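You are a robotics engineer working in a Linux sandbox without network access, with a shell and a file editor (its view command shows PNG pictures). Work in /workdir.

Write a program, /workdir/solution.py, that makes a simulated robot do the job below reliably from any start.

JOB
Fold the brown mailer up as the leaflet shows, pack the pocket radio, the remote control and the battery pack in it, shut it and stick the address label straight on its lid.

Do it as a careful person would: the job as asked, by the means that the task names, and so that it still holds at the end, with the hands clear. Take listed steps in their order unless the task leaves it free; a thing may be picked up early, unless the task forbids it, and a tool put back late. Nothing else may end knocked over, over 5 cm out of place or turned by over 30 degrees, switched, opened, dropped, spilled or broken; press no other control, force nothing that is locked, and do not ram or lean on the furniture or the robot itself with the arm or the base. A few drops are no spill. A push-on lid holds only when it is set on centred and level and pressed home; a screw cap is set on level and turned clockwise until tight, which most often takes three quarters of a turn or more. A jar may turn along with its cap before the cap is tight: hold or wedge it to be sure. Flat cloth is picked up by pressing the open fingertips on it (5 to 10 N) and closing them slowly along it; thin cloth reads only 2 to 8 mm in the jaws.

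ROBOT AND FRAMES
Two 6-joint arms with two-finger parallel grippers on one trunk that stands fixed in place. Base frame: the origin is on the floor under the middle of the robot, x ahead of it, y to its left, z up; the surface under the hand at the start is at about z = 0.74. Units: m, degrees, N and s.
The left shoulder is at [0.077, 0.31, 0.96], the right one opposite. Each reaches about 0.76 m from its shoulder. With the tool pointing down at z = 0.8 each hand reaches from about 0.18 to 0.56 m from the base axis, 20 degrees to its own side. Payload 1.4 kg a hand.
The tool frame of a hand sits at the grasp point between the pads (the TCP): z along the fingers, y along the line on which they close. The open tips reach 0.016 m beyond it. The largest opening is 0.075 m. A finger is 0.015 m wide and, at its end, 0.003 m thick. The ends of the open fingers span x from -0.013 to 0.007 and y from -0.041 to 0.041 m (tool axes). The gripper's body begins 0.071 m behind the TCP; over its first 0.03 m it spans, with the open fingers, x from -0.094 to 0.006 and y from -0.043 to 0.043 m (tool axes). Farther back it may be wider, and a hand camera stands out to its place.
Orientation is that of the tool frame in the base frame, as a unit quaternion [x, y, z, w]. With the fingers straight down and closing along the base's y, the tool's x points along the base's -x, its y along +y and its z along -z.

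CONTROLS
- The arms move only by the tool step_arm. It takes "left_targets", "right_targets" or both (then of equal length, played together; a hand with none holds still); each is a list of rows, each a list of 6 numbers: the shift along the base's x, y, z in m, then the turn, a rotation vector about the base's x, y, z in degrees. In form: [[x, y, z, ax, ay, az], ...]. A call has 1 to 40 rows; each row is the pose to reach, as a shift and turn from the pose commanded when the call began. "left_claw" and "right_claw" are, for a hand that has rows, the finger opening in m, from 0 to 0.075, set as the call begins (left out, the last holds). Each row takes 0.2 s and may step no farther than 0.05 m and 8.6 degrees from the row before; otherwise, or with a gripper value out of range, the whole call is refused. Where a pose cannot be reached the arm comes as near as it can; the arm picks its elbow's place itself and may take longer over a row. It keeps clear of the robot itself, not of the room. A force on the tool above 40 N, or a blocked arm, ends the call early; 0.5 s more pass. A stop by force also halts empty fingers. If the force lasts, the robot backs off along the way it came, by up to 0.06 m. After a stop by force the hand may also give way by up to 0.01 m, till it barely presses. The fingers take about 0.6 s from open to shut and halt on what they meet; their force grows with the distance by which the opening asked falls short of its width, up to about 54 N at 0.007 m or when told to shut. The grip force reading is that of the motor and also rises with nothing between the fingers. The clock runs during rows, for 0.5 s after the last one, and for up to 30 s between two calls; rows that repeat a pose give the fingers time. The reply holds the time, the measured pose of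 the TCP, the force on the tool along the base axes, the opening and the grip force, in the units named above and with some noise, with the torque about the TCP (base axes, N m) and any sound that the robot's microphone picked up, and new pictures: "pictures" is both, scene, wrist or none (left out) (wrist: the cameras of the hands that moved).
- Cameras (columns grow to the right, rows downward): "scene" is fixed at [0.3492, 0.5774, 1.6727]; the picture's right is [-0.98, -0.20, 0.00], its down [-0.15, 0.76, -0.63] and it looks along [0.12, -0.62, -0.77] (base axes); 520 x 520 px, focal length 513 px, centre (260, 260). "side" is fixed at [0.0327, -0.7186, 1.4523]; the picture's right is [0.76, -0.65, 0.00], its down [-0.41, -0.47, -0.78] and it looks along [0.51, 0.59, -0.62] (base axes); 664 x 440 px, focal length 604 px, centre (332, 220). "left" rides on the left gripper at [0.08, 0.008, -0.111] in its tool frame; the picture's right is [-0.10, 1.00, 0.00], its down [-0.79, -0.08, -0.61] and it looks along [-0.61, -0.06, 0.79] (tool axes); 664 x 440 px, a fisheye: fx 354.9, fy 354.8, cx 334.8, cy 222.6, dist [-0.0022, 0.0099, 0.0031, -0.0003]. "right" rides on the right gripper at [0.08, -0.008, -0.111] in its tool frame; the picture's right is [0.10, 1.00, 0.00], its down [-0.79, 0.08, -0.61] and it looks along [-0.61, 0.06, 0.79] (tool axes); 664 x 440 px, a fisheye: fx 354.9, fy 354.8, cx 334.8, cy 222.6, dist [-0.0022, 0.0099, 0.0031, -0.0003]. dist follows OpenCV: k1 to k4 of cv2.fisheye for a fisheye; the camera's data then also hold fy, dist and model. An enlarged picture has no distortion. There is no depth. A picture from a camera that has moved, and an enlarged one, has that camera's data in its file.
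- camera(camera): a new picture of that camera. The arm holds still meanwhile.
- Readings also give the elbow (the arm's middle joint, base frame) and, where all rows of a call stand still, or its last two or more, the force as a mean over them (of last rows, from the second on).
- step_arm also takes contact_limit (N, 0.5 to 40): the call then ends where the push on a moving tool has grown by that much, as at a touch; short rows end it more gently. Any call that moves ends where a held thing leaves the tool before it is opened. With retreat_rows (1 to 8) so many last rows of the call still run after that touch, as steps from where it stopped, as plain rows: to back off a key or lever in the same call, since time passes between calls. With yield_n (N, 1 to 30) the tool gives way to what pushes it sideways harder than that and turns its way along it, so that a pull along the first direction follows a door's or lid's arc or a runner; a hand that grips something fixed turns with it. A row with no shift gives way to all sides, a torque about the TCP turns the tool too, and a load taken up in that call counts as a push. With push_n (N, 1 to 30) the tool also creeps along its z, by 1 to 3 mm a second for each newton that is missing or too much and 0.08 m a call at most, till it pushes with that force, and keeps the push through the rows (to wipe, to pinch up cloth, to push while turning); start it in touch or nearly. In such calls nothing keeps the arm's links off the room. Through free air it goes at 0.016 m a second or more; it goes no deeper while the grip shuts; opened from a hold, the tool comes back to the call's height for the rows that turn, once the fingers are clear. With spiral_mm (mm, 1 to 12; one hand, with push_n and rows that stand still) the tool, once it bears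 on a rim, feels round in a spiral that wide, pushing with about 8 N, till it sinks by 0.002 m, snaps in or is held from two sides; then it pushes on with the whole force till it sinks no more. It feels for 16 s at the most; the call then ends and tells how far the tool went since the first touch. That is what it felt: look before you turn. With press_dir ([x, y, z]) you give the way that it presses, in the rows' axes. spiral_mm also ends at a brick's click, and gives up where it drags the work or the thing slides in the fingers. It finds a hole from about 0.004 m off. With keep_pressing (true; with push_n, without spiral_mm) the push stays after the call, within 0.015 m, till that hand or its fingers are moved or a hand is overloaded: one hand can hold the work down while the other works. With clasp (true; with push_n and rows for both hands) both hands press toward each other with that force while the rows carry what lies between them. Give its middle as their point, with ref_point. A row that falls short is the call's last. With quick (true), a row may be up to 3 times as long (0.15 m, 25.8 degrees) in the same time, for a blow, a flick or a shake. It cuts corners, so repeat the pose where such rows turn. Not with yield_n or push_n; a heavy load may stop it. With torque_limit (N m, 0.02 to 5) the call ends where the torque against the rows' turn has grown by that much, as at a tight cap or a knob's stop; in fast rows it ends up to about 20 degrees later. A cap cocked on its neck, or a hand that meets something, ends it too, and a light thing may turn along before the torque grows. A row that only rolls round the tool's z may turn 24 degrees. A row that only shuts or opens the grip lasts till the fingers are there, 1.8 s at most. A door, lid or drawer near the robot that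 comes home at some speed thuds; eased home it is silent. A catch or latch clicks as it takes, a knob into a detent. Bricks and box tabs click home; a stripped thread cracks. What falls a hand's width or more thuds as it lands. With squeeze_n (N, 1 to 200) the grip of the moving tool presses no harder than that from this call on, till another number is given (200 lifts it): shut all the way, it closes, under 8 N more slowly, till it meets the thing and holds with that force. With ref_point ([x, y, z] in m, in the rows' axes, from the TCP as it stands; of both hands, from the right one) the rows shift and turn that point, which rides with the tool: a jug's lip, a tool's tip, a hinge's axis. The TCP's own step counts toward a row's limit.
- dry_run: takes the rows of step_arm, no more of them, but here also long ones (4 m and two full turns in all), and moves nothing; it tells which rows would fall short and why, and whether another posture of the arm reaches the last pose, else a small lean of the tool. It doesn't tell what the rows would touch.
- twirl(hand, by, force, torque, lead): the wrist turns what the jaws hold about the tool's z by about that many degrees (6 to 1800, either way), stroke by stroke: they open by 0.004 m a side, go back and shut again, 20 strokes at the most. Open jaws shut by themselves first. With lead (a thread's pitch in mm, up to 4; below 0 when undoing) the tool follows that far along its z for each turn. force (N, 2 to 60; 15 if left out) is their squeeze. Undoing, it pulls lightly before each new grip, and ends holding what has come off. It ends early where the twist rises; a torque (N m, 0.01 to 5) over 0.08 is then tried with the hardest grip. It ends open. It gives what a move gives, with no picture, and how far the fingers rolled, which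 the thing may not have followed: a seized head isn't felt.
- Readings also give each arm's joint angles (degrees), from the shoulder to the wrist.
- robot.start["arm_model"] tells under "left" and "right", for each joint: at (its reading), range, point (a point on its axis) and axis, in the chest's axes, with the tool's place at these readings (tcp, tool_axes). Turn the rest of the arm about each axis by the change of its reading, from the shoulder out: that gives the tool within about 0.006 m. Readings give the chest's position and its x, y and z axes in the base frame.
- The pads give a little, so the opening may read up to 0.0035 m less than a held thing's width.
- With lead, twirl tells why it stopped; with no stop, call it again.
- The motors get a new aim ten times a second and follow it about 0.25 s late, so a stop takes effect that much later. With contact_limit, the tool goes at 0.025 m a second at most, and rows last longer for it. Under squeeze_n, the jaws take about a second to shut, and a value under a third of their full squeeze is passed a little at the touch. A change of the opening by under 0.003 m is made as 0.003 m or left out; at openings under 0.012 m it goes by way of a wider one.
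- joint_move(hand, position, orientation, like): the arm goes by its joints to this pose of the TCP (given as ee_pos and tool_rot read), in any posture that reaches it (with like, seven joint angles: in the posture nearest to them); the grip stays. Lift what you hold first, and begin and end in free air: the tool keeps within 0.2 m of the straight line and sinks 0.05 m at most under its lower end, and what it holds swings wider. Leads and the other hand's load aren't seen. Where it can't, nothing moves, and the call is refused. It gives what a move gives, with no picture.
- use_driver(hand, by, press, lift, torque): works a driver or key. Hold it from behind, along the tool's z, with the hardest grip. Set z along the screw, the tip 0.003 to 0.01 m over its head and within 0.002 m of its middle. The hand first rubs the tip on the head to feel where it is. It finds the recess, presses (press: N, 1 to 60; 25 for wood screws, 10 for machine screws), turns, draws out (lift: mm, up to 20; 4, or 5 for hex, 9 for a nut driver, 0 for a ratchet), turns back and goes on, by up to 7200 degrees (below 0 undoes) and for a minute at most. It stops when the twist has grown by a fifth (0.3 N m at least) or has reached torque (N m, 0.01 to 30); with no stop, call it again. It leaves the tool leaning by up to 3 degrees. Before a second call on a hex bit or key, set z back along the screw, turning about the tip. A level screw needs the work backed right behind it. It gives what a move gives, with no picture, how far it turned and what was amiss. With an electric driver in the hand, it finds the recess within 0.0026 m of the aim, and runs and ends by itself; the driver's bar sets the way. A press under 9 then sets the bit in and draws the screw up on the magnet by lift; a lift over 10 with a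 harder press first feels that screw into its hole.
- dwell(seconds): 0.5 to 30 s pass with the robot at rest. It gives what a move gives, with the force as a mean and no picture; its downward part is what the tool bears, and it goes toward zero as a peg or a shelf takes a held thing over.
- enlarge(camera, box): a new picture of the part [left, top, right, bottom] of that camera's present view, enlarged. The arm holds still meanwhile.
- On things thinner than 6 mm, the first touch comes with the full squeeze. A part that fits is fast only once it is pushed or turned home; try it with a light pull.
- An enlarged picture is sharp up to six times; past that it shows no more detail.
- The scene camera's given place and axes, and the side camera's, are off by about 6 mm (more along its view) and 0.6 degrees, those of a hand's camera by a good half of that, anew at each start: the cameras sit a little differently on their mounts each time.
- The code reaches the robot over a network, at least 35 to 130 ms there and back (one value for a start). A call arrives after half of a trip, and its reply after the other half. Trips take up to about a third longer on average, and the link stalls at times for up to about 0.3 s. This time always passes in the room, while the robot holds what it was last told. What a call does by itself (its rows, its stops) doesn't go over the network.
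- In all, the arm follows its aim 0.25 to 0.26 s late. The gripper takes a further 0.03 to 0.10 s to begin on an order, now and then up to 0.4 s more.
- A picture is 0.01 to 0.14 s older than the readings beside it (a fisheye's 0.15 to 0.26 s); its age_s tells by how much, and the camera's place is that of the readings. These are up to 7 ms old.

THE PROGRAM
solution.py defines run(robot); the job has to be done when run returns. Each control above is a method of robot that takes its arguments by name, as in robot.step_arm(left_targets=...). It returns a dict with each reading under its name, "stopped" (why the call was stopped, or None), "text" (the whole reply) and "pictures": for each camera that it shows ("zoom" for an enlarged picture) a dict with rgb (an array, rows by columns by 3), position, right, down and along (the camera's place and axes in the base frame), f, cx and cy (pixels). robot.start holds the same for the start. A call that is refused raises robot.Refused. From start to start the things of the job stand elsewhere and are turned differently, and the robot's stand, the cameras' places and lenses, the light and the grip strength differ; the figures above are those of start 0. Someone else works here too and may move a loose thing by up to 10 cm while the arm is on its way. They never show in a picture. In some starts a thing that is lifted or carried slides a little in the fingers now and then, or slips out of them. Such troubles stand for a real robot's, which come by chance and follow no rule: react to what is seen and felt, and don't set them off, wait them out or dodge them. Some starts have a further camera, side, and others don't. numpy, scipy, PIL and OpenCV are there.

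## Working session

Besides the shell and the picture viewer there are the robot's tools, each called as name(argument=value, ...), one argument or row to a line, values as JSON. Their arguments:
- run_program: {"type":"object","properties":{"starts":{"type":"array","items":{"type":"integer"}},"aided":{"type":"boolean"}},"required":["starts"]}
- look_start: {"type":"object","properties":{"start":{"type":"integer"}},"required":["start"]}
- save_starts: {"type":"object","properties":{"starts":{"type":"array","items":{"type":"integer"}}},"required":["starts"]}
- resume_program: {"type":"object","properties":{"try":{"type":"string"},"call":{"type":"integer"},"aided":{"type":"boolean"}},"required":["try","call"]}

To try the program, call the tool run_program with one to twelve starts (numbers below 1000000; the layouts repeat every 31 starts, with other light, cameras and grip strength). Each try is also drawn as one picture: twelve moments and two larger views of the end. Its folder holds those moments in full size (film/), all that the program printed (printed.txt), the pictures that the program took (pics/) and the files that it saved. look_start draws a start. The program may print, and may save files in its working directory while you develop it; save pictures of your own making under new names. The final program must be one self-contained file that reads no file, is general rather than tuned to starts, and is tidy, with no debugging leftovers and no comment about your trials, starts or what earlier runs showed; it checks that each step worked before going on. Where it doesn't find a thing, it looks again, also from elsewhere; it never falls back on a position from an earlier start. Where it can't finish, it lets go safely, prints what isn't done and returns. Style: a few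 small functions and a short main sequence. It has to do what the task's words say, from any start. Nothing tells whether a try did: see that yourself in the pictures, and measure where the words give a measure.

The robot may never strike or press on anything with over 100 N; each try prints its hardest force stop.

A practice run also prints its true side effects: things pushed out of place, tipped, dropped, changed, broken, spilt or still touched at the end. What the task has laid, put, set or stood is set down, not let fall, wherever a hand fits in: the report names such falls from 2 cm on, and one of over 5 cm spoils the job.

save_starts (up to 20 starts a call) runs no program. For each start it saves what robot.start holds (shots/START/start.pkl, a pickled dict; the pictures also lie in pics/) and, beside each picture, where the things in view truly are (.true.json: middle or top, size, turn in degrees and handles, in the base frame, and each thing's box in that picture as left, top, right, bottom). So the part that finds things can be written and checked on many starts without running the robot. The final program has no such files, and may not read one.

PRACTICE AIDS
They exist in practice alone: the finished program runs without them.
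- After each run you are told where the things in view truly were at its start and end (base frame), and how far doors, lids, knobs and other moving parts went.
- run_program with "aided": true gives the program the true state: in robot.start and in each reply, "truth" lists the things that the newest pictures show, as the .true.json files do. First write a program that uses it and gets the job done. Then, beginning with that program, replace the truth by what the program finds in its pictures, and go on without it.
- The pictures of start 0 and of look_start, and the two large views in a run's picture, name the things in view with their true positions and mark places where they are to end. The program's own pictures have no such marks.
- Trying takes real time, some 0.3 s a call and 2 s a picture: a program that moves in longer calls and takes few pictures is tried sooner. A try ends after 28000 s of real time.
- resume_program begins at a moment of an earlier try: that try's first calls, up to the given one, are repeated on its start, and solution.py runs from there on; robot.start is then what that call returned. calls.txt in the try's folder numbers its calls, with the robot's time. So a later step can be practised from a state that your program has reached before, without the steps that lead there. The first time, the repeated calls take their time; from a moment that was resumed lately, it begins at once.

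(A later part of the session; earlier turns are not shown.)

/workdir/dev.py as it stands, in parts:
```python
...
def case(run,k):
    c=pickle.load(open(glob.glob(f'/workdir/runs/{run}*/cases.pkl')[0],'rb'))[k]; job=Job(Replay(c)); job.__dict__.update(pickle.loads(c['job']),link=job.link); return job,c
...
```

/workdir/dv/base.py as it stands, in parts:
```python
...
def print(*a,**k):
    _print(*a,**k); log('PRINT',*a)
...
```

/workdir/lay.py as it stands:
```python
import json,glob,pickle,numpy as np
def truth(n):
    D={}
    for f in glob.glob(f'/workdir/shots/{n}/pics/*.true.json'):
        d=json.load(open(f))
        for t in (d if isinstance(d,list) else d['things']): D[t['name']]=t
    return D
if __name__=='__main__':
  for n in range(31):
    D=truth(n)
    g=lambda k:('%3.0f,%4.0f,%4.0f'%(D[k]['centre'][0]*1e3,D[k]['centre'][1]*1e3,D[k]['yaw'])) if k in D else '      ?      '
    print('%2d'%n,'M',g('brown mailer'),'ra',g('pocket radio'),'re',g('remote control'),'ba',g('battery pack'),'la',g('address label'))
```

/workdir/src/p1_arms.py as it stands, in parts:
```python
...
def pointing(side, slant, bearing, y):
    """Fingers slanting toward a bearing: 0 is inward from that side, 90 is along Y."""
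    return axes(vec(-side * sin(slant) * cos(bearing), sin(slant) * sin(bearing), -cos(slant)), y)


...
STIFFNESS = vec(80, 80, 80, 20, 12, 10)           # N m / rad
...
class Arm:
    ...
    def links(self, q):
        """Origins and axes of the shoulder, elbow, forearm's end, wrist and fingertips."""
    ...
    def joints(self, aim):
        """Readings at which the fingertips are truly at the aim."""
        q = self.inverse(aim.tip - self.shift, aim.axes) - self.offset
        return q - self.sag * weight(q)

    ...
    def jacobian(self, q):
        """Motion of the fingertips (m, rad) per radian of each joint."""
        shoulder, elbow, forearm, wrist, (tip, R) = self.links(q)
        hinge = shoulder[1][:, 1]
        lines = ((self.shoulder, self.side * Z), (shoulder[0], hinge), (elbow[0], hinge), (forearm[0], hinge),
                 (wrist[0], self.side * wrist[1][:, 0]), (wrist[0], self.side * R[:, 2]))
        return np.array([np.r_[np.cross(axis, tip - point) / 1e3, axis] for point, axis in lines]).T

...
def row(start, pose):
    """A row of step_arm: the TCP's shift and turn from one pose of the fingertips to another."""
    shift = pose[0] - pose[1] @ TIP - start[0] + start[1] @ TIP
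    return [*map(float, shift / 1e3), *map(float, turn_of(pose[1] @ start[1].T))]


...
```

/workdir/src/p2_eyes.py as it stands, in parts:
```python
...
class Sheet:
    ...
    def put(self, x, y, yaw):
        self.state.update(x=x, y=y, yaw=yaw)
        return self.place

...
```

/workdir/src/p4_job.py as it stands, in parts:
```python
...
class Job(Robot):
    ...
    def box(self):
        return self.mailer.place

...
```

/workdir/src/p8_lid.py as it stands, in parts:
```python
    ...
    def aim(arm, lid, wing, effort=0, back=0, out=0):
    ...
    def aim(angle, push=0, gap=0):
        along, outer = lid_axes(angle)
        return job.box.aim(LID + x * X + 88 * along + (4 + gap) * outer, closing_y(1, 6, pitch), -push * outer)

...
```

```bash
cd /workdir && grep -E "^ *(10[3-5])[ :.]" runs/136_start18/calls.txt | cut -c1-250; cat > t1.py <<'EOF'
from dev import *
import dev,sys
job,c=case('132_start6',7)
arm=job.left
def f(x,y,yaw,F,lim,tag):
    job.mailer.put(x,y,yaw)
    a=job.box.aim((-50,28,3),pointing(-1,42,5,Y),(0,-3,-F))
    q=arm.joints(a); g=np.degrees(arm.jacobian(q).T@a.load/STIFFNESS); g/=max(1,abs(g[:3]).max()/lim)
    r=np.array(row(arm.links(q)[-1],arm.links(q+g)[-1]))
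    print(tag,(x,y),'d %.3f a %.1f'%(np.linalg.norm(r[:3]),np.linalg.norm(r[3:])),g.round(1),q.round())
f(387,-10,-92,25,99,'ok');f(383,-77,-92,25,99,'ok');f(388,-142,-92,25,99,'BL');f(385,-162,-92,25,99,'BL')
f(383,-166,-92,24,7.6,'ok');f(417,-79,-92,24,7.6,'ok');f(443,-144,-76,24,7.6,'BL');f(454,-142,-70,24,7.6,'ok');f(516,-119,-66,24,7.6,'BL')
EOF
python3 t1.py; ./lg 136_start18 184 186 | cut -c1-150
```

```text
103 178.1 s step_arm
104 179.8 s step_arm
105 180.8 s step_arm
ok (387, -10) d 0.126 a 21.6 [0.5 7.8 5.1 6.9 7.6 0.8] [ 26.  40. 112.   6.  52. -55.]
ok (383, -77) d 0.142 a 23.2 [0.7 8.5 5.6 8.  6.1 0.8] [ 34.  44. 104.   4.  56. -46.]
BL (388, -142) d 0.160 a 24.8 [0.8 9.4 6.  8.6 5.  0.8] [ 41.  51.  90.   7.  59. -40.]
BL (385, -162) d 0.165 a 25.2 [0.9 9.6 6.1 8.8 4.6 0.8] [ 43.  53.  87.   8.  61. -38.]
ok (383, -166) d 0.132 a 20.0 [0.7 7.6 4.8 7.  3.5 0.6] [ 43.  53.  86.   8.  61. -38.]
ok (417, -79) d 0.127 a 20.1 [0.6 7.6 4.9 6.6 5.4 0.7] [ 32.  49.  94.  10.  55. -49.]
BL (443, -144) d 0.136 a 20.3 [0.8 7.6 4.8 7.5 1.8 0.6] [ 40.  53.  88.   2.  68. -27.]
ok (454, -142) d 0.138 a 20.4 [0.9 7.6 4.8 7.7 1.  0.6] [ 40.  52.  89.  -0.  72. -22.]
BL (516, -119) d 0.139 a 19.9 [0.9 7.6 4.8 7.3 1.2 0.6] [ 34.  58.  78.   6.  71. -23.]
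 #184 t326 press:805 L[-50 28 1]>[-49 28 7] o0.0 f[8 2 -7] s8 other s3
 #185 t328 press:806 L[-50 28 7]>[-54 28 3] o0.0 f[4 1 -22] s21 other s3
 #186 t330 sweep:1135 R[61 -50 52]>[64 -31 60] o34.0 f[0 0 0] s1 L[-50 28 7]>[-46 31 8] o0.0 f[0 0 0] s3 !! stopped in row 4 (left hand): the arm was 
PRINT raise_walls: stopped in row 4 (left hand): the arm was blocked (hand on something outside); the commanded pose is now the measured one
```

```bash
cd /workdir && wc -l src/*.py && cat src/p1_arms.py
```

```text
  329 src/p1_arms.py
  298 src/p2_eyes.py
   94 src/p3_survey.py
  192 src/p4_job.py
  250 src/p5_walls.py
  257 src/p6_sides.py
  143 src/p7_pack.py
  272 src/p8_lid.py
   56 src/p9_main.py
 1891 total
"""Fold a mailer, pack three things in it, shut it and stick the label on.

Lengths are in mm, angles in degrees, forces in N. The mailer's own frame has
X to the robot's right, Y toward the lid and its origin under the middle of the base.
"""
import re
from collections import namedtuple
from contextlib import suppress
from copy import deepcopy
from functools import partial
from itertools import accumulate, product

import cv2
import numpy as np
from scipy.spatial import ConvexHull
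from scipy.spatial.transform import Rotation

TABLE = 740.0
X, Y, Z = np.eye(3)


class Trouble(Exception):
    """A move or a step did not go as planned."""


# ---------------------------------------------------------------- geometry

def sin(a):
    return np.sin(np.radians(a))


def cos(a):
    return np.cos(np.radians(a))


def vec(*v):
    return np.array(v, float)


def rot(v):
    return Rotation.from_rotvec(v, degrees=True).as_matrix()


def turn_of(R):
    return Rotation.from_matrix(R).as_rotvec(degrees=True)


def spin(axis, a):
    """Rotation by a about the coordinate axis 0, 1 or 2."""
    R, i, j = np.eye(3), (axis + 1) % 3, (axis + 2) % 3
    R[i, i] = R[j, j] = cos(a)
    R[j, i], R[i, j] = sin(a), -sin(a)
    return R


def axes(z, y):
    """Tool axes with the fingers along z, closing as nearly along y as they can."""
    z = z / np.linalg.norm(z)
    x = np.cross(y, z)
    x /= np.linalg.norm(x)
    return np.c_[x, np.cross(z, x), z]


def closing_x(side, lean=0, pitch=0):
    """Fingers close along X, camera toward the robot; the hand leans out to its side."""
    return spin(1, side * lean) @ axes(-Z, -X) @ spin(1, pitch)


def closing_y(side, roll=0, pitch=0):
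    """Fingers close along Y, camera toward the side; the hand rolls back to the robot."""
    return spin(0, roll) @ axes(-Z, -side * Y) @ spin(1, pitch)


def pointing(side, slant, bearing, y):
    """Fingers slanting toward a bearing: 0 is inward from that side, 90 is along Y."""
    return axes(vec(-side * sin(slant) * cos(bearing), sin(slant) * sin(bearing), -cos(slant)), y)


class Aim(namedtuple("Aim", "tip axes load")):
    """Place of the fingertips' middle, the tool's axes, and the force and torque to exert."""

    def slack(self):
        return self._replace(load=np.zeros(6))

    def shifted(self, by):
        return Aim(self.tip + by, self.axes, np.zeros(6))


class Place:
    """A frame that lies level, at a point of the base frame."""

    def __init__(self, x, y, yaw, z=TABLE):
        self.pose, self.origin, self.axes = vec(x, y, yaw), vec(x, y, z), spin(2, yaw)

    def base(self, points):
        return np.asarray(points) @ self.axes.T + self.origin

    def local(self, points):
        return (np.asarray(points) - self.origin) @ self.axes

    def aim(self, point, tool, force=(0, 0, 0), torque=(0, 0, 0), at=(0, 0, 0)):
        """Aim that puts the tool's point `at` on `point` and exerts the load there."""
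        R, force = self.axes @ tool, self.axes @ force
        lever = R @ at
        torque = self.axes @ torque + np.cross(lever, force) / 1e3
        return Aim(self.base(point) - lever, R, np.r_[force, torque])


# ---------------------------------------------------------------- arms

JOINT_RANGE = np.array([[-148, 173], [-88, 118], [2, 175], [-88, 88], [2, 178], [-118, 118]])
STIFFNESS = vec(80, 80, 80, 20, 12, 10)           # N m / rad
FRICTION = vec(.41, .6, .48, .35, .4, .3)         # how far a link trails its command
MOST_GIVE = 7.6                                   # with more, the arm counts as blocked
PLAY = vec(.19, 0, 0, 0, 0, 0)                    # the part of that which the readings miss
SAG = vec(0, .2, .15, 2.85, 0, 0)                 # unread bending under the arm's weight
UPPER, FORE, WRIST, CRANK = 264.0, 252.2, 73.9, 13.76
HAND = vec(44.4, 0, 182.2)                        # from the wrist to the fingertips
TIP = vec(0, 0, 16)                               # from the TCP to the fingertips


def weight(q):
    """Relative load of gravity on each joint."""
    wrist = sin(q[1] + q[2] + q[3]) * (.07 + .1 * sin(q[4]))
    elbow = wrist + .45 * sin(q[1] + q[2] - CRANK)
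    return vec(0, elbow + .75 * sin(q[1]), elbow, wrist, 0, 0)


class Arm:
    """One arm: its kinematics, its calibration and what it was last told."""

    def __init__(self, name, start):
        self.name, self.side = name, 1 if name == "right" else -1
        self.shoulder = vec(60, -300 * self.side, 960)
        self.offset, self.shift, self.sag = np.zeros(6), np.zeros(3), SAG
        self.mounting, self.lead = np.zeros(6), np.zeros(6)
        self.take(start)
        self.forget()

    def take(self, reply):
        R = Rotation.from_quat(reply[self.name + "_tool_rot"]).as_matrix()
        self.read = np.array(reply[self.name + "_ee_pos"]) * 1e3 + R @ TIP, R
        self.q = self.inverse(*self.read) - PLAY * self.lead / FRICTION
        self.opening = reply[self.name + "_opening"] * 1e3
        self.strain = np.linalg.norm(reply[self.name + "_ft_force"])

    def forget(self):
        """Start afresh from the pose that is read."""
        self.told, self.lead = self.read, np.zeros(6)
        self.aim = Aim(*self.pose(), np.zeros(6))

    def trim(self):
        """Make good how far a hand that rests in free air has drifted from its aim."""
        tip, R = self.pose()
        shift, turn = tip - self.aim.tip, turn_of(R @ self.aim.axes.T)
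        self.told = (self.told[0] + shift * np.interp(np.linalg.norm(shift), (3, 4, 12), (0, .5, .9)),
                     rot(turn * np.interp(np.linalg.norm(turn), (2, 5), (0, .8))) @ self.told[1])

    def links(self, q):
        """Origins and axes of the shoulder, elbow, forearm's end, wrist and fingertips."""
        R = spin(2, self.side * q[0])
        chain = [(self.shoulder + 20 * R[:, 0], R)]
        for angle, length in ((q[1], UPPER), (q[2] - CRANK, FORE), (q[3] + CRANK, WRIST)):
            R = R @ spin(1, angle)
            chain.append((chain[-1][0] + length * R[:, 2], R))
        R = R @ spin(0, self.side * (q[4] - 90)) @ spin(2, self.side * q[5])
        return chain + [(chain[-1][0] + R @ HAND, R)]

    def inverse(self, tip, R):
        """Joint angles for a pose; not numbers where the arm is too short."""
        w, z = tip - R @ HAND - self.shoulder, R[:, 2]
        azimuth = np.degrees(np.arctan2(w[1], w[0]))
        out, across = spin(2, azimuth).T[:2]
        pitch = np.degrees(np.arctan2(z @ out, z[2])) % 360
        a, c = w @ out - 20 - WRIST * sin(pitch), w[2] - WRIST * cos(pitch)
        k = (a * a + c * c - UPPER ** 2 - FORE ** 2) / (2 * UPPER * FORE)
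        if abs(k) > 1:
            return np.full(6, np.nan)
        bend = np.degrees(np.arccos(k))
        lift = np.degrees(np.arctan2(a, c) - np.arctan2(FORE * sin(bend), UPPER + FORE * k))
        y = np.cross(sin(pitch) * Z - cos(pitch) * out, z)
        roll = np.degrees(np.arctan2(R[:, 1] @ np.cross(z, y), R[:, 1] @ y))
        swing = 90 - self.side * np.degrees(np.arcsin(z @ across))
        return vec(self.side * azimuth, lift, bend + CRANK, pitch - lift - bend - CRANK, swing, self.side * roll)

    def bent(self, q):
        return q + self.offset + self.sag * weight(q)

    def pose(self, q=None):
        """True pose of the fingertips at these readings."""
        tip, R = self.links(self.bent(self.q if q is None else q))[-1]
        return tip + self.shift, R

    def point(self, at=(0, 0, 0)):
        tip, R = self.pose()
        return tip + R @ at

    def joints(self, aim):
        """Readings at which the fingertips are truly at the aim."""
        q = self.inverse(aim.tip - self.shift, aim.axes) - self.offset
        return q - self.sag * weight(q)

    def margin(self, *aims):
        """How far the joints stay from their limits, and the elbow from straight."""
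        q = np.array([self.joints(aim) for aim in aims])
        room = np.min([q - JOINT_RANGE[:, 0], JOINT_RANGE[:, 1] - q, np.tile(q[:, 2:3] - 20, 6)])
        return -99 if np.isnan(room) else room

    def swing(self, goal, count):
        """Aims on the way to a goal, with all joints turning evenly."""
        between = np.linspace(self.joints(self.aim), self.joints(goal), count + 1)[1:-1]
        return [Aim(*self.pose(q), np.zeros(6)) for q in between] + [goal]

    def jacobian(self, q):
        """Motion of the fingertips (m, rad) per radian of each joint."""
        shoulder, elbow, forearm, wrist, (tip, R) = self.links(q)
        hinge = shoulder[1][:, 1]
        lines = ((self.shoulder, self.side * Z), (shoulder[0], hinge), (elbow[0], hinge), (forearm[0], hinge),
                 (wrist[0], self.side * wrist[1][:, 0]), (wrist[0], self.side * R[:, 2]))
        return np.array([np.r_[np.cross(axis, tip - point) / 1e3, axis] for point, axis in lines]).T

    def force(self):
        """Force that the fingertips exert, from how far the soft joints give."""
        give = np.radians(self.inverse(*self.told) - self.q - .7 * self.lead)
        scale = 1 / (FRICTION * STIFFNESS)
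        return np.linalg.lstsq(self.jacobian(self.q)[:3].T * scale[:, None], STIFFNESS * give * scale, rcond=None)[0]

    def command(self, aim):
        """Pose to tell the arm so that, for all its friction and give, it meets the aim."""
        if self.margin(aim) < .5:
            raise Trouble(f"the {self.name} arm can't reach {aim.tip.round()}")
        q = self.joints(aim)
        self.lead = np.clip(self.lead + 3 * (q - self.joints(self.aim)), -FRICTION, FRICTION)
        self.aim = aim
        give = np.degrees(self.jacobian(q).T @ aim.load / STIFFNESS)
        give /= max(1, abs(give[:3]).max() / MOST_GIVE)
        return self.links(np.clip(q + self.lead + give, *(JOINT_RANGE + (-1, 1)).T))[-1]


def row_count(a, b, step, turn):
    sizes = (np.linalg.norm(b.tip - a.tip) / step, np.linalg.norm(turn_of(b.axes @ a.axes.T)) / turn,
             np.linalg.norm(b.load - a.load) / 5, 1)
    return int(np.ceil(max(sizes) - 1e-6))


def blend(a, b, t):
    return Aim(a.tip + t * (b.tip - a.tip), rot(t * turn_of(b.axes @ a.axes.T)) @ a.axes,
               a.load + t * (b.load - a.load))


def row(start, pose):
    """A row of step_arm: the TCP's shift and turn from one pose of the fingertips to another."""
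    shift = pose[0] - pose[1] @ TIP - start[0] + start[1] @ TIP
    return [*map(float, shift / 1e3), *map(float, turn_of(pose[1] @ start[1].T))]


def within_row(last, pose):
    """The pose, or as much of the way to it as one row may go."""
    shift, turn = np.split(vec(*row(last, pose)), 2)
    share = 1 / max(1, np.linalg.norm(shift) / .048, np.linalg.norm(turn) / 8.4)
    return last[0] + share * (pose[0] - last[0]), rot(share * turn) @ last[1]


class Robot:
    """Both arms, moved together along lists of aims."""

    def __init__(self, link):
        self.link, self.clicks = link, 0
        self.left, self.right = self.arms = Arm("left", link.start), Arm("right", link.start)

    def other(self, arm):
        return self.left if arm is self.right else self.right

    def move(self, paths, claw=None, squeeze=None, step=36, turn=7, rest=0):
        """Run each arm through its aims, in step; claw is an opening, or one for each arm."""
        rows = {arm: [] for arm in paths}
        for i in range(max(map(len, paths.values()))):
            legs = {arm: (rows[arm][-1] if rows[arm] else arm.aim, path[min(i, len(path) - 1)])
                    for arm, path in paths.items()}
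            n = max(row_count(*leg, step, turn) for leg in legs.values())
            for arm, leg in legs.items():
                rows[arm] += [blend(*leg, k / n) for k in range(1, n + 1)]
        claws = claw if isinstance(claw, dict) else {} if claw is None else dict.fromkeys(paths, claw)
        options = {arm.name + "_claw": float(np.clip(width, 0, 75)) / 1e3 for arm, width in claws.items()}
        if squeeze:
            options["squeeze_n"] = squeeze
        rows = {arm: path + path[-1:] * rest for arm, path in rows.items()}
        for first in range(0, max(map(len, rows.values())), 40):
            self.play({arm: path[first:first + 40] for arm, path in rows.items()}, options)

    def play(self, rows, options):
        before = {arm: (arm.aim, arm.lead) for arm in rows}
        try:
            poses = {arm: [*accumulate(map(arm.command, path), within_row, initial=arm.told)][1:] for arm, path in rows.items()}
            targets = {arm.name + "_targets": [row(arm.told, pose) for pose in poses[arm]] for arm in rows}
            reply = self.link.step_arm(**targets, **options)
        except (Trouble, self.link.Refused) as error:
            for arm in rows:
                arm.aim, arm.lead = before[arm]
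            raise Trouble(str(error)) from None
        self.clicks += str(reply.get("heard")).count("click")
        for arm in self.arms:
            arm.take(reply)
        short = [f"{key}: {reply[key]}" for key in reply if "out of reach" in key]
        for arm in rows:
            arm.told = poses[arm][-1]
        for arm in self.arms if reply["stopped"] else rows if short else ():
            arm.forget()
        shifted = re.search(r"row (\d+).*left the tool", reply["stopped"] or "")
        if shifted:
            self.move({arm: path[int(shifted[1]) - 1:] for arm, path in rows.items()})
        elif reply["stopped"] or short:
            raise Trouble(reply["stopped"] or short[0])

    def go(self, arm, *aims, **options):
        self.move({arm: list(aims) or [arm.aim]}, **options)

    def both(self, path, **options):
        self.move({arm: path(arm) for arm in self.arms}, **options)

    def travel(self, goals, **options):
        """Swing arms through free air by their joints, which keeps every pose in reach."""
        for arm, goal in goals.items():
            if arm.margin(goal) < .5:
                raise Trouble(f"the {arm.name} arm can't reach {goal.tip.round()}")
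        count = max(row_count(arm.aim.slack(), goal, 34, 6.5) for arm, goal in goals.items())
        self.move({arm: arm.swing(goal, count) for arm, goal in goals.items()}, **{"step": 40, "turn": 7.5, **options})
        for arm in goals:
            arm.trim()
```

```bash
cd /workdir && cat src/p5_walls.py
```

```text
# ---------------------------------------------------------------- front and back wall

WALL = 67.5
FRONT, BACK = vec(0, -54, 1.3), vec(0, 54, 1.3)


def ray(angle):
    """Direction from the front hinge along a wall that is folded up by that angle."""
    return vec(0, -cos(angle), sin(angle))


def slide_flat(job, shift):
    """Bear on the flat mailer with both hands and drag it; the fingertips creep, so they go a third farther."""
    way = [Place(*job.box.pose + share * shift) for share in np.linspace(0, 1.35, 7)]

    def aim(arm, place, z, force=(0, 0, 0), hold=None):
        y, pitch = hold or holds[arm]
        return place.aim((arm.side * 125, y, z), closing_x(arm.side, 0, pitch), force)

    def merit(arm, hold):
        aims = [aim(arm, place, z, hold=hold) for place in (way[0], way[-1]) for z in (3, 90)]
        return min(headroom(job, arm, aims, 20), 20) - hold[0] / 40 - abs(hold[1]) / 10

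    def path(arm):
        aims = [aim(arm, place, job.tip(arm)[2], (0, 0, -6)) for place in way]
        drag = aims[-1].tip - aims[0].tip
        drag *= 3 / max(8, np.linalg.norm(drag))
        return aims[:1] + [at._replace(load=at.load + np.r_[drag, 0, 0, 0]) for at in aims[1:]]

    holds = {arm: max(product((0, 85), (0, 15, -15, -30)), key=partial(merit, arm)) for arm in job.arms}
    job.travel({arm: aim(arm, way[0], 90) for arm in job.arms}, claw=20)
    job.press({arm: aim(arm, way[0], 3) for arm in job.arms}, 6)
    job.both(path, step=10, turn=3, rest=1)
    job.both(lambda arm: [aim(arm, way[-1], z) for z in (15, 90)], step=20)
    job.mailer.put(*job.box.pose + shift)


def lay_out(job):
    """Bring the flat mailer square before the robot, with its front wall on the table."""
    turn = np.interp(job.edge, (260, 350), (0, 14))
    x = max(job.edge + 135 + turn / 2, np.clip(job.fold["x"], 380, 400))
    job.review()
    for _ in range(6):
        before = state_at(job.box.pose)
        shift = vec(x, roomy_y(job, x, -90 - turn, -75), -90 - turn) - job.box.pose
        if (abs(shift) < (10, 25, 8 - turn / 4)).all():
            return
        slide_flat(job, shift / max(1, *abs(shift) / (70, 60, 25)))
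        job.review(before)
    raise Trouble("the mailer would not slide into place")


def pry_front(job, along, pitch):
    """Grip the flat front wall between its hinge and its edge, and roll it up a little."""
    arm, box, inner = job.right, job.box, vec(0, -37.5, 0)

    def aim(point, tilt, at, push=0, torque=0):
        return box.aim(point, closing_y(1, -tilt, pitch), (0, 0, -push), (torque, 0, 0), at)

    foot = vec(along, -49.5, 0)
    job.travel({arm: aim(foot + 70 * Z, -2, inner)}, claw=75)
    job.go(arm, aim(foot + 16 * Z, -2, inner))
    job.go(arm, aim(foot + 2 * Z, -2, inner), step=5)
    foot[2] = job.tip(arm, inner)[2]
    job.go(arm, aim(foot, -2, inner, 20, .75))
    job.go(arm, aim(foot, -2, .95 * inner, 20, .75), claw=WALL - 6, squeeze=16, rest=4)
    inner = inner * arm.opening / 75
    foot = job.tip(arm, inner)
    job.go(arm, *[aim(foot, tilt, inner, 20, -.2 * (tilt > -2)) for tilt in range(-2, 39, 2)], step=4, rest=3)
    job.go(arm, aim(foot, 38, inner), claw=75, rest=2)
    job.go(arm, aim(foot + (0, -10, 25), 38, inner), aim(foot + (0, -10, 70), 12, inner))


def pinch_front(job, along, pitch):
    """Close on the edge of the slanting front wall and follow it up; returns the radius of the pinch."""
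    arm, box, start, lean = job.right, job.box, job.fold["front"], 15
    depth = (WALL * sin(start) - 4.7 + 6 * sin(pitch)) / cos(lean)

    def span(angle):
        return max(3, depth * cos(angle + lean) / sin(angle + lean) + 3)

    def aim(angle, opening, gap=0):
        edge = FRONT + along * X + WALL * ray(angle)
        return box.aim(edge - depth * ray(90 - lean) + (opening / 2 - gap) * ray(180 - lean),
                       closing_y(1, lean, pitch), (0, 0, -3 * (angle > start)))

    opening = min(75, span(start) + 18)
    ready, back = aim(start, opening, 9), box.axes @ ray(90 - lean)
    job.travel({arm: ready.shifted(25 * back + 45 * Z)}, claw=opening)
    job.go(arm, ready.shifted(15 * back))
    job.go(arm, ready, step=3)
    job.go(arm, aim(start, span(start)), claw=0, squeeze=25, rest=3)
    if start < 46:
        job.go(arm, *[aim(angle, span(angle)) for angle in np.arange(start + 4, 50, 4)], step=6)
    job.go(arm, *[aim(angle, span(angle)) for angle in np.linspace(max(49, start), 75, 8)[1:]],
           claw=0, squeeze=200, step=6, rest=2)
    return min(WALL - 8, (job.tip(arm)[2] - 1.3) / sin(75))


def raise_front(job):
    """Work the front wall up until the right hand holds it deep between its fingers."""
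    arm = job.right
    for attempt in range(12):
        along, angle = (60, 45, 70)[attempt % 3], job.fold["front"]
        if angle < 11:
            pry_front(job, along, (-20, -14, -26)[attempt % 3] - max(0, job.fold["x"] - 430) / 7)
            job.expect("front", 12, 8)
        else:
            radius = pinch_front(job, 60, -20 if angle < 34 else -30)
            if arm.opening > 1 and angle >= 34:
                job.expect("front", 75, 6)
                return
            if arm.opening > 1:
                def aim(angle, roll, *load):
                    return job.box.aim(FRONT + 60 * X + radius * ray(angle), closing_y(1, roll, -20), *load)
                job.go(arm, *[aim(t, 86 - t, (0, 0, -5), (-.25, 0, 0)) for t in (80, 85, 90)], rest=15)
                job.go(arm, *[aim(t, 15) for t in (80, 70, 60, 50)])
            job.expect("front", 44 if arm.opening > 1 else angle)
            job.let_go(arm, 50, 50)
        job.review()
    raise Trouble("the front wall would not come up")


class Pinch:
    """A hand's hold on the front wall, by which it steadies, tilts or slides the mailer."""

    def __init__(self, job, arm, pitch):
        self.job, self.arm, self.pitch = job, arm, pitch
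        self.along, self.radius = job.tip(arm)[0], (job.tip(arm)[2] - 1.3) / sin(job.fold["front"])

    def aim(self, angle, push=0, rest=87):
        return self.job.box.aim(FRONT + self.along * X + self.radius * ray(angle), closing_y(self.arm.side, 90 - angle, self.pitch),
                                (0, 0, -push), (-.41 * np.radians(angle - rest), 0, 0))

    def slide(self, x, y, yaw, angle, rest=87):
        job = self.job
        job.go(self.arm, self.aim(angle, 0, rest))
        job.mailer.put(x, y, yaw)
        job.go(self.arm, self.aim(angle, 0, rest), step=12, turn=3)
        job.expect("front", angle, 4)
        self.steady(angle, rest)

    def steady(self, angle, rest=87):
        """Bear down, and have the other hand see where the mailer has come to lie."""
        self.job.go(self.arm, self.aim(angle, 10, rest), rest=1)
        self.job.look(self.job.other(self.arm))
        self.along = self.job.tip(self.arm)[0]

    def release(self):
        """Bend the wall past upright, to make good what its crease has lost, and let it go."""
        self.job.go(self.arm, self.aim(95, 5), rest=8)
        self.job.go(self.arm, self.aim(87))
        self.job.let_go(self.arm, 30, 100)
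        self.job.expect("front", 86, 5)


def hold_down(job, point, force):
    """Pin a flat panel to the table with the left hand, which leans out of the right one's way."""
    aim = job.box.aim((*point, 3), pointing(-1, 42, 5, Y))
    job.travel({job.left: aim.shifted(job.box.axes @ (-40, 0, 125))}, claw=0)
    job.go(job.left, aim.shifted(90 * Z))
    job.press({job.left: aim}, force)


def raise_back(job):
    """Crease the back wall: pin the lid, and carry the base up and over by the front wall."""
    arm, pinch = job.right, Pinch(job, job.right, -30)
    x = max(375, job.edge + 20) - 54
    pinch.slide(x, roomy_y(job, x, -95, -75), -95, 80, 50)
    hold_down(job, (-50, 155), 18)
    box, pinned, hinge, extra = job.box, job.tip(job.left)[1], BACK + pinch.along * X, 0

    def aim(lift, effort=1):
        wall = np.interp(lift, (0, 10, 50, 90, 145), (82, 86, 102, 106, 114))
        force = effort * ((np.interp(lift, (0, 50, 90, 145), (1, 3, 5.5, 6.5)) + extra) * ray(lift + 90)
                          - np.interp(lift, (5, 20, 50), (0, 6, 9)) * ray(lift))
        lever = pinch.radius * ray(wall)
        return box.aim(hinge + 106 * ray(lift) + lever, closing_y(1, 90 - wall, -30), force, np.cross(force, lever) / 1e3)

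    job.go(arm, aim(0, 0), aim(6, 0))
    for low, high in zip((6, 20, 35, 50, 65, 80, 95, 105), (20, 35, 50, 65, 80, 95, 105, 112)):
        job.go(arm, *map(aim, np.linspace(low, high, 4)[1:]))
        hinge[1] = BACK[1] + job.tip(job.left)[1] - pinned
        _, y, z = box.axes.T @ arm.pose()[1][:, 2]
        _, y, z = job.tip(arm) - pinch.radius * ray(np.degrees(np.arctan2(-z, y))) - hinge
        extra = np.clip(extra + .4 * (high - np.degrees(np.arctan2(z, -y))), -4, 8)
        if arm.opening < 1:
            raise Trouble("the front wall slipped from the fingers")
    job.go(arm, aim(112), rest=15)
    extra = 0
    job.go(arm, *[aim(lift, max(0, lift - 50) / 70) for lift in range(105, 44, -5)])
    job.go(job.left, job.left.aim.slack(), job.left.aim.shifted(50 * Z), job.left.aim.shifted(box.axes @ (-100, -15, 107)),
           job.left.aim.shifted(box.axes @ (-170, -115, 130)))
    x = max(385, job.edge + 75)
    goal = x, roomy_y(job, x, -92, -75), -92
    box = Place(*(box.pose + goal) / 2)
    job.go(arm, *[aim(lift, 0) for lift in range(40, -1, -5)])
    job.mailer.put(*box.pose)
    job.expect("back", 49, 10)
    job.step_back(job.left)
    pinch.slide(*goal, 80, 55)
    if job.fold["back"] < 38:
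        raise Trouble("the back wall did not take its crease")


def overbend_front(job):
    """Press the front wall nearly flat on the base, so that it springs back to upright."""
    arm, along, outer = job.right, job.tip(job.right)[0], vec(0, 17, 0)
    hold_down(job, (-50, 28), 24)
    pin = job.left.aim

    def push(angle, effort=1):
        return effort * .41 * np.radians(.42 * angle + 9.3) / .052 * ray(angle + 90)

    def aim(angle, effort=1, more=0):
        point = FRONT + along * X + 52 * ray(angle) + (1.3 + max(0, 15.5 * cos(angle))) * ray(angle - 90)
        return job.box.aim(point, closing_y(1, 0, -35), push(angle, effort) - more * Z, at=outer)

    def sweep(angles, efforts, **options):
        job.move({arm: list(map(aim, angles, efforts)),
                  job.left: [pin._replace(load=pin.load - np.r_[job.box.axes @ (push(*a) * (.6, .6, 0)), 0, 0, 0])
                             for a in zip(angles, efforts)]}, **options)

    sweep([80], [1], claw={arm: 34}, rest=1)
    sweep(np.linspace(85, 170, 15), np.ones(15), rest=1)
    for more in (5, 10, 14, 18, 22):
        if arm.strain < 32:
            job.go(arm, aim(170, 1, more), rest=3)
    job.go(arm, rest=12)
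    angles = np.linspace(165, 76, 16)
    sweep(angles, np.clip((angles - 88) / 77, 0, 1))
    job.move({arm: [arm.aim.shifted(60 * Z)], job.left: [pin.slack(), pin.shifted(90 * Z), pin.shifted(job.box.axes @ (-130, -20, 130))]})
    job.expect("front", 87, 8)
    ears = "left front ear", "right front ear"
    for name in ears:
        job.expect(name, -45, 0)
    job.review({"front": 75} | dict.fromkeys(ears, 0))
    if not 80 < job.fold["front"] < 100:
        raise Trouble("the front wall does not stay up")


def raise_walls(job):
    if job.fold["front"] < 11:
        lay_out(job)
    raise_front(job)
    if job.fold["back"] < 38:
        raise_back(job)
    overbend_front(job)
```

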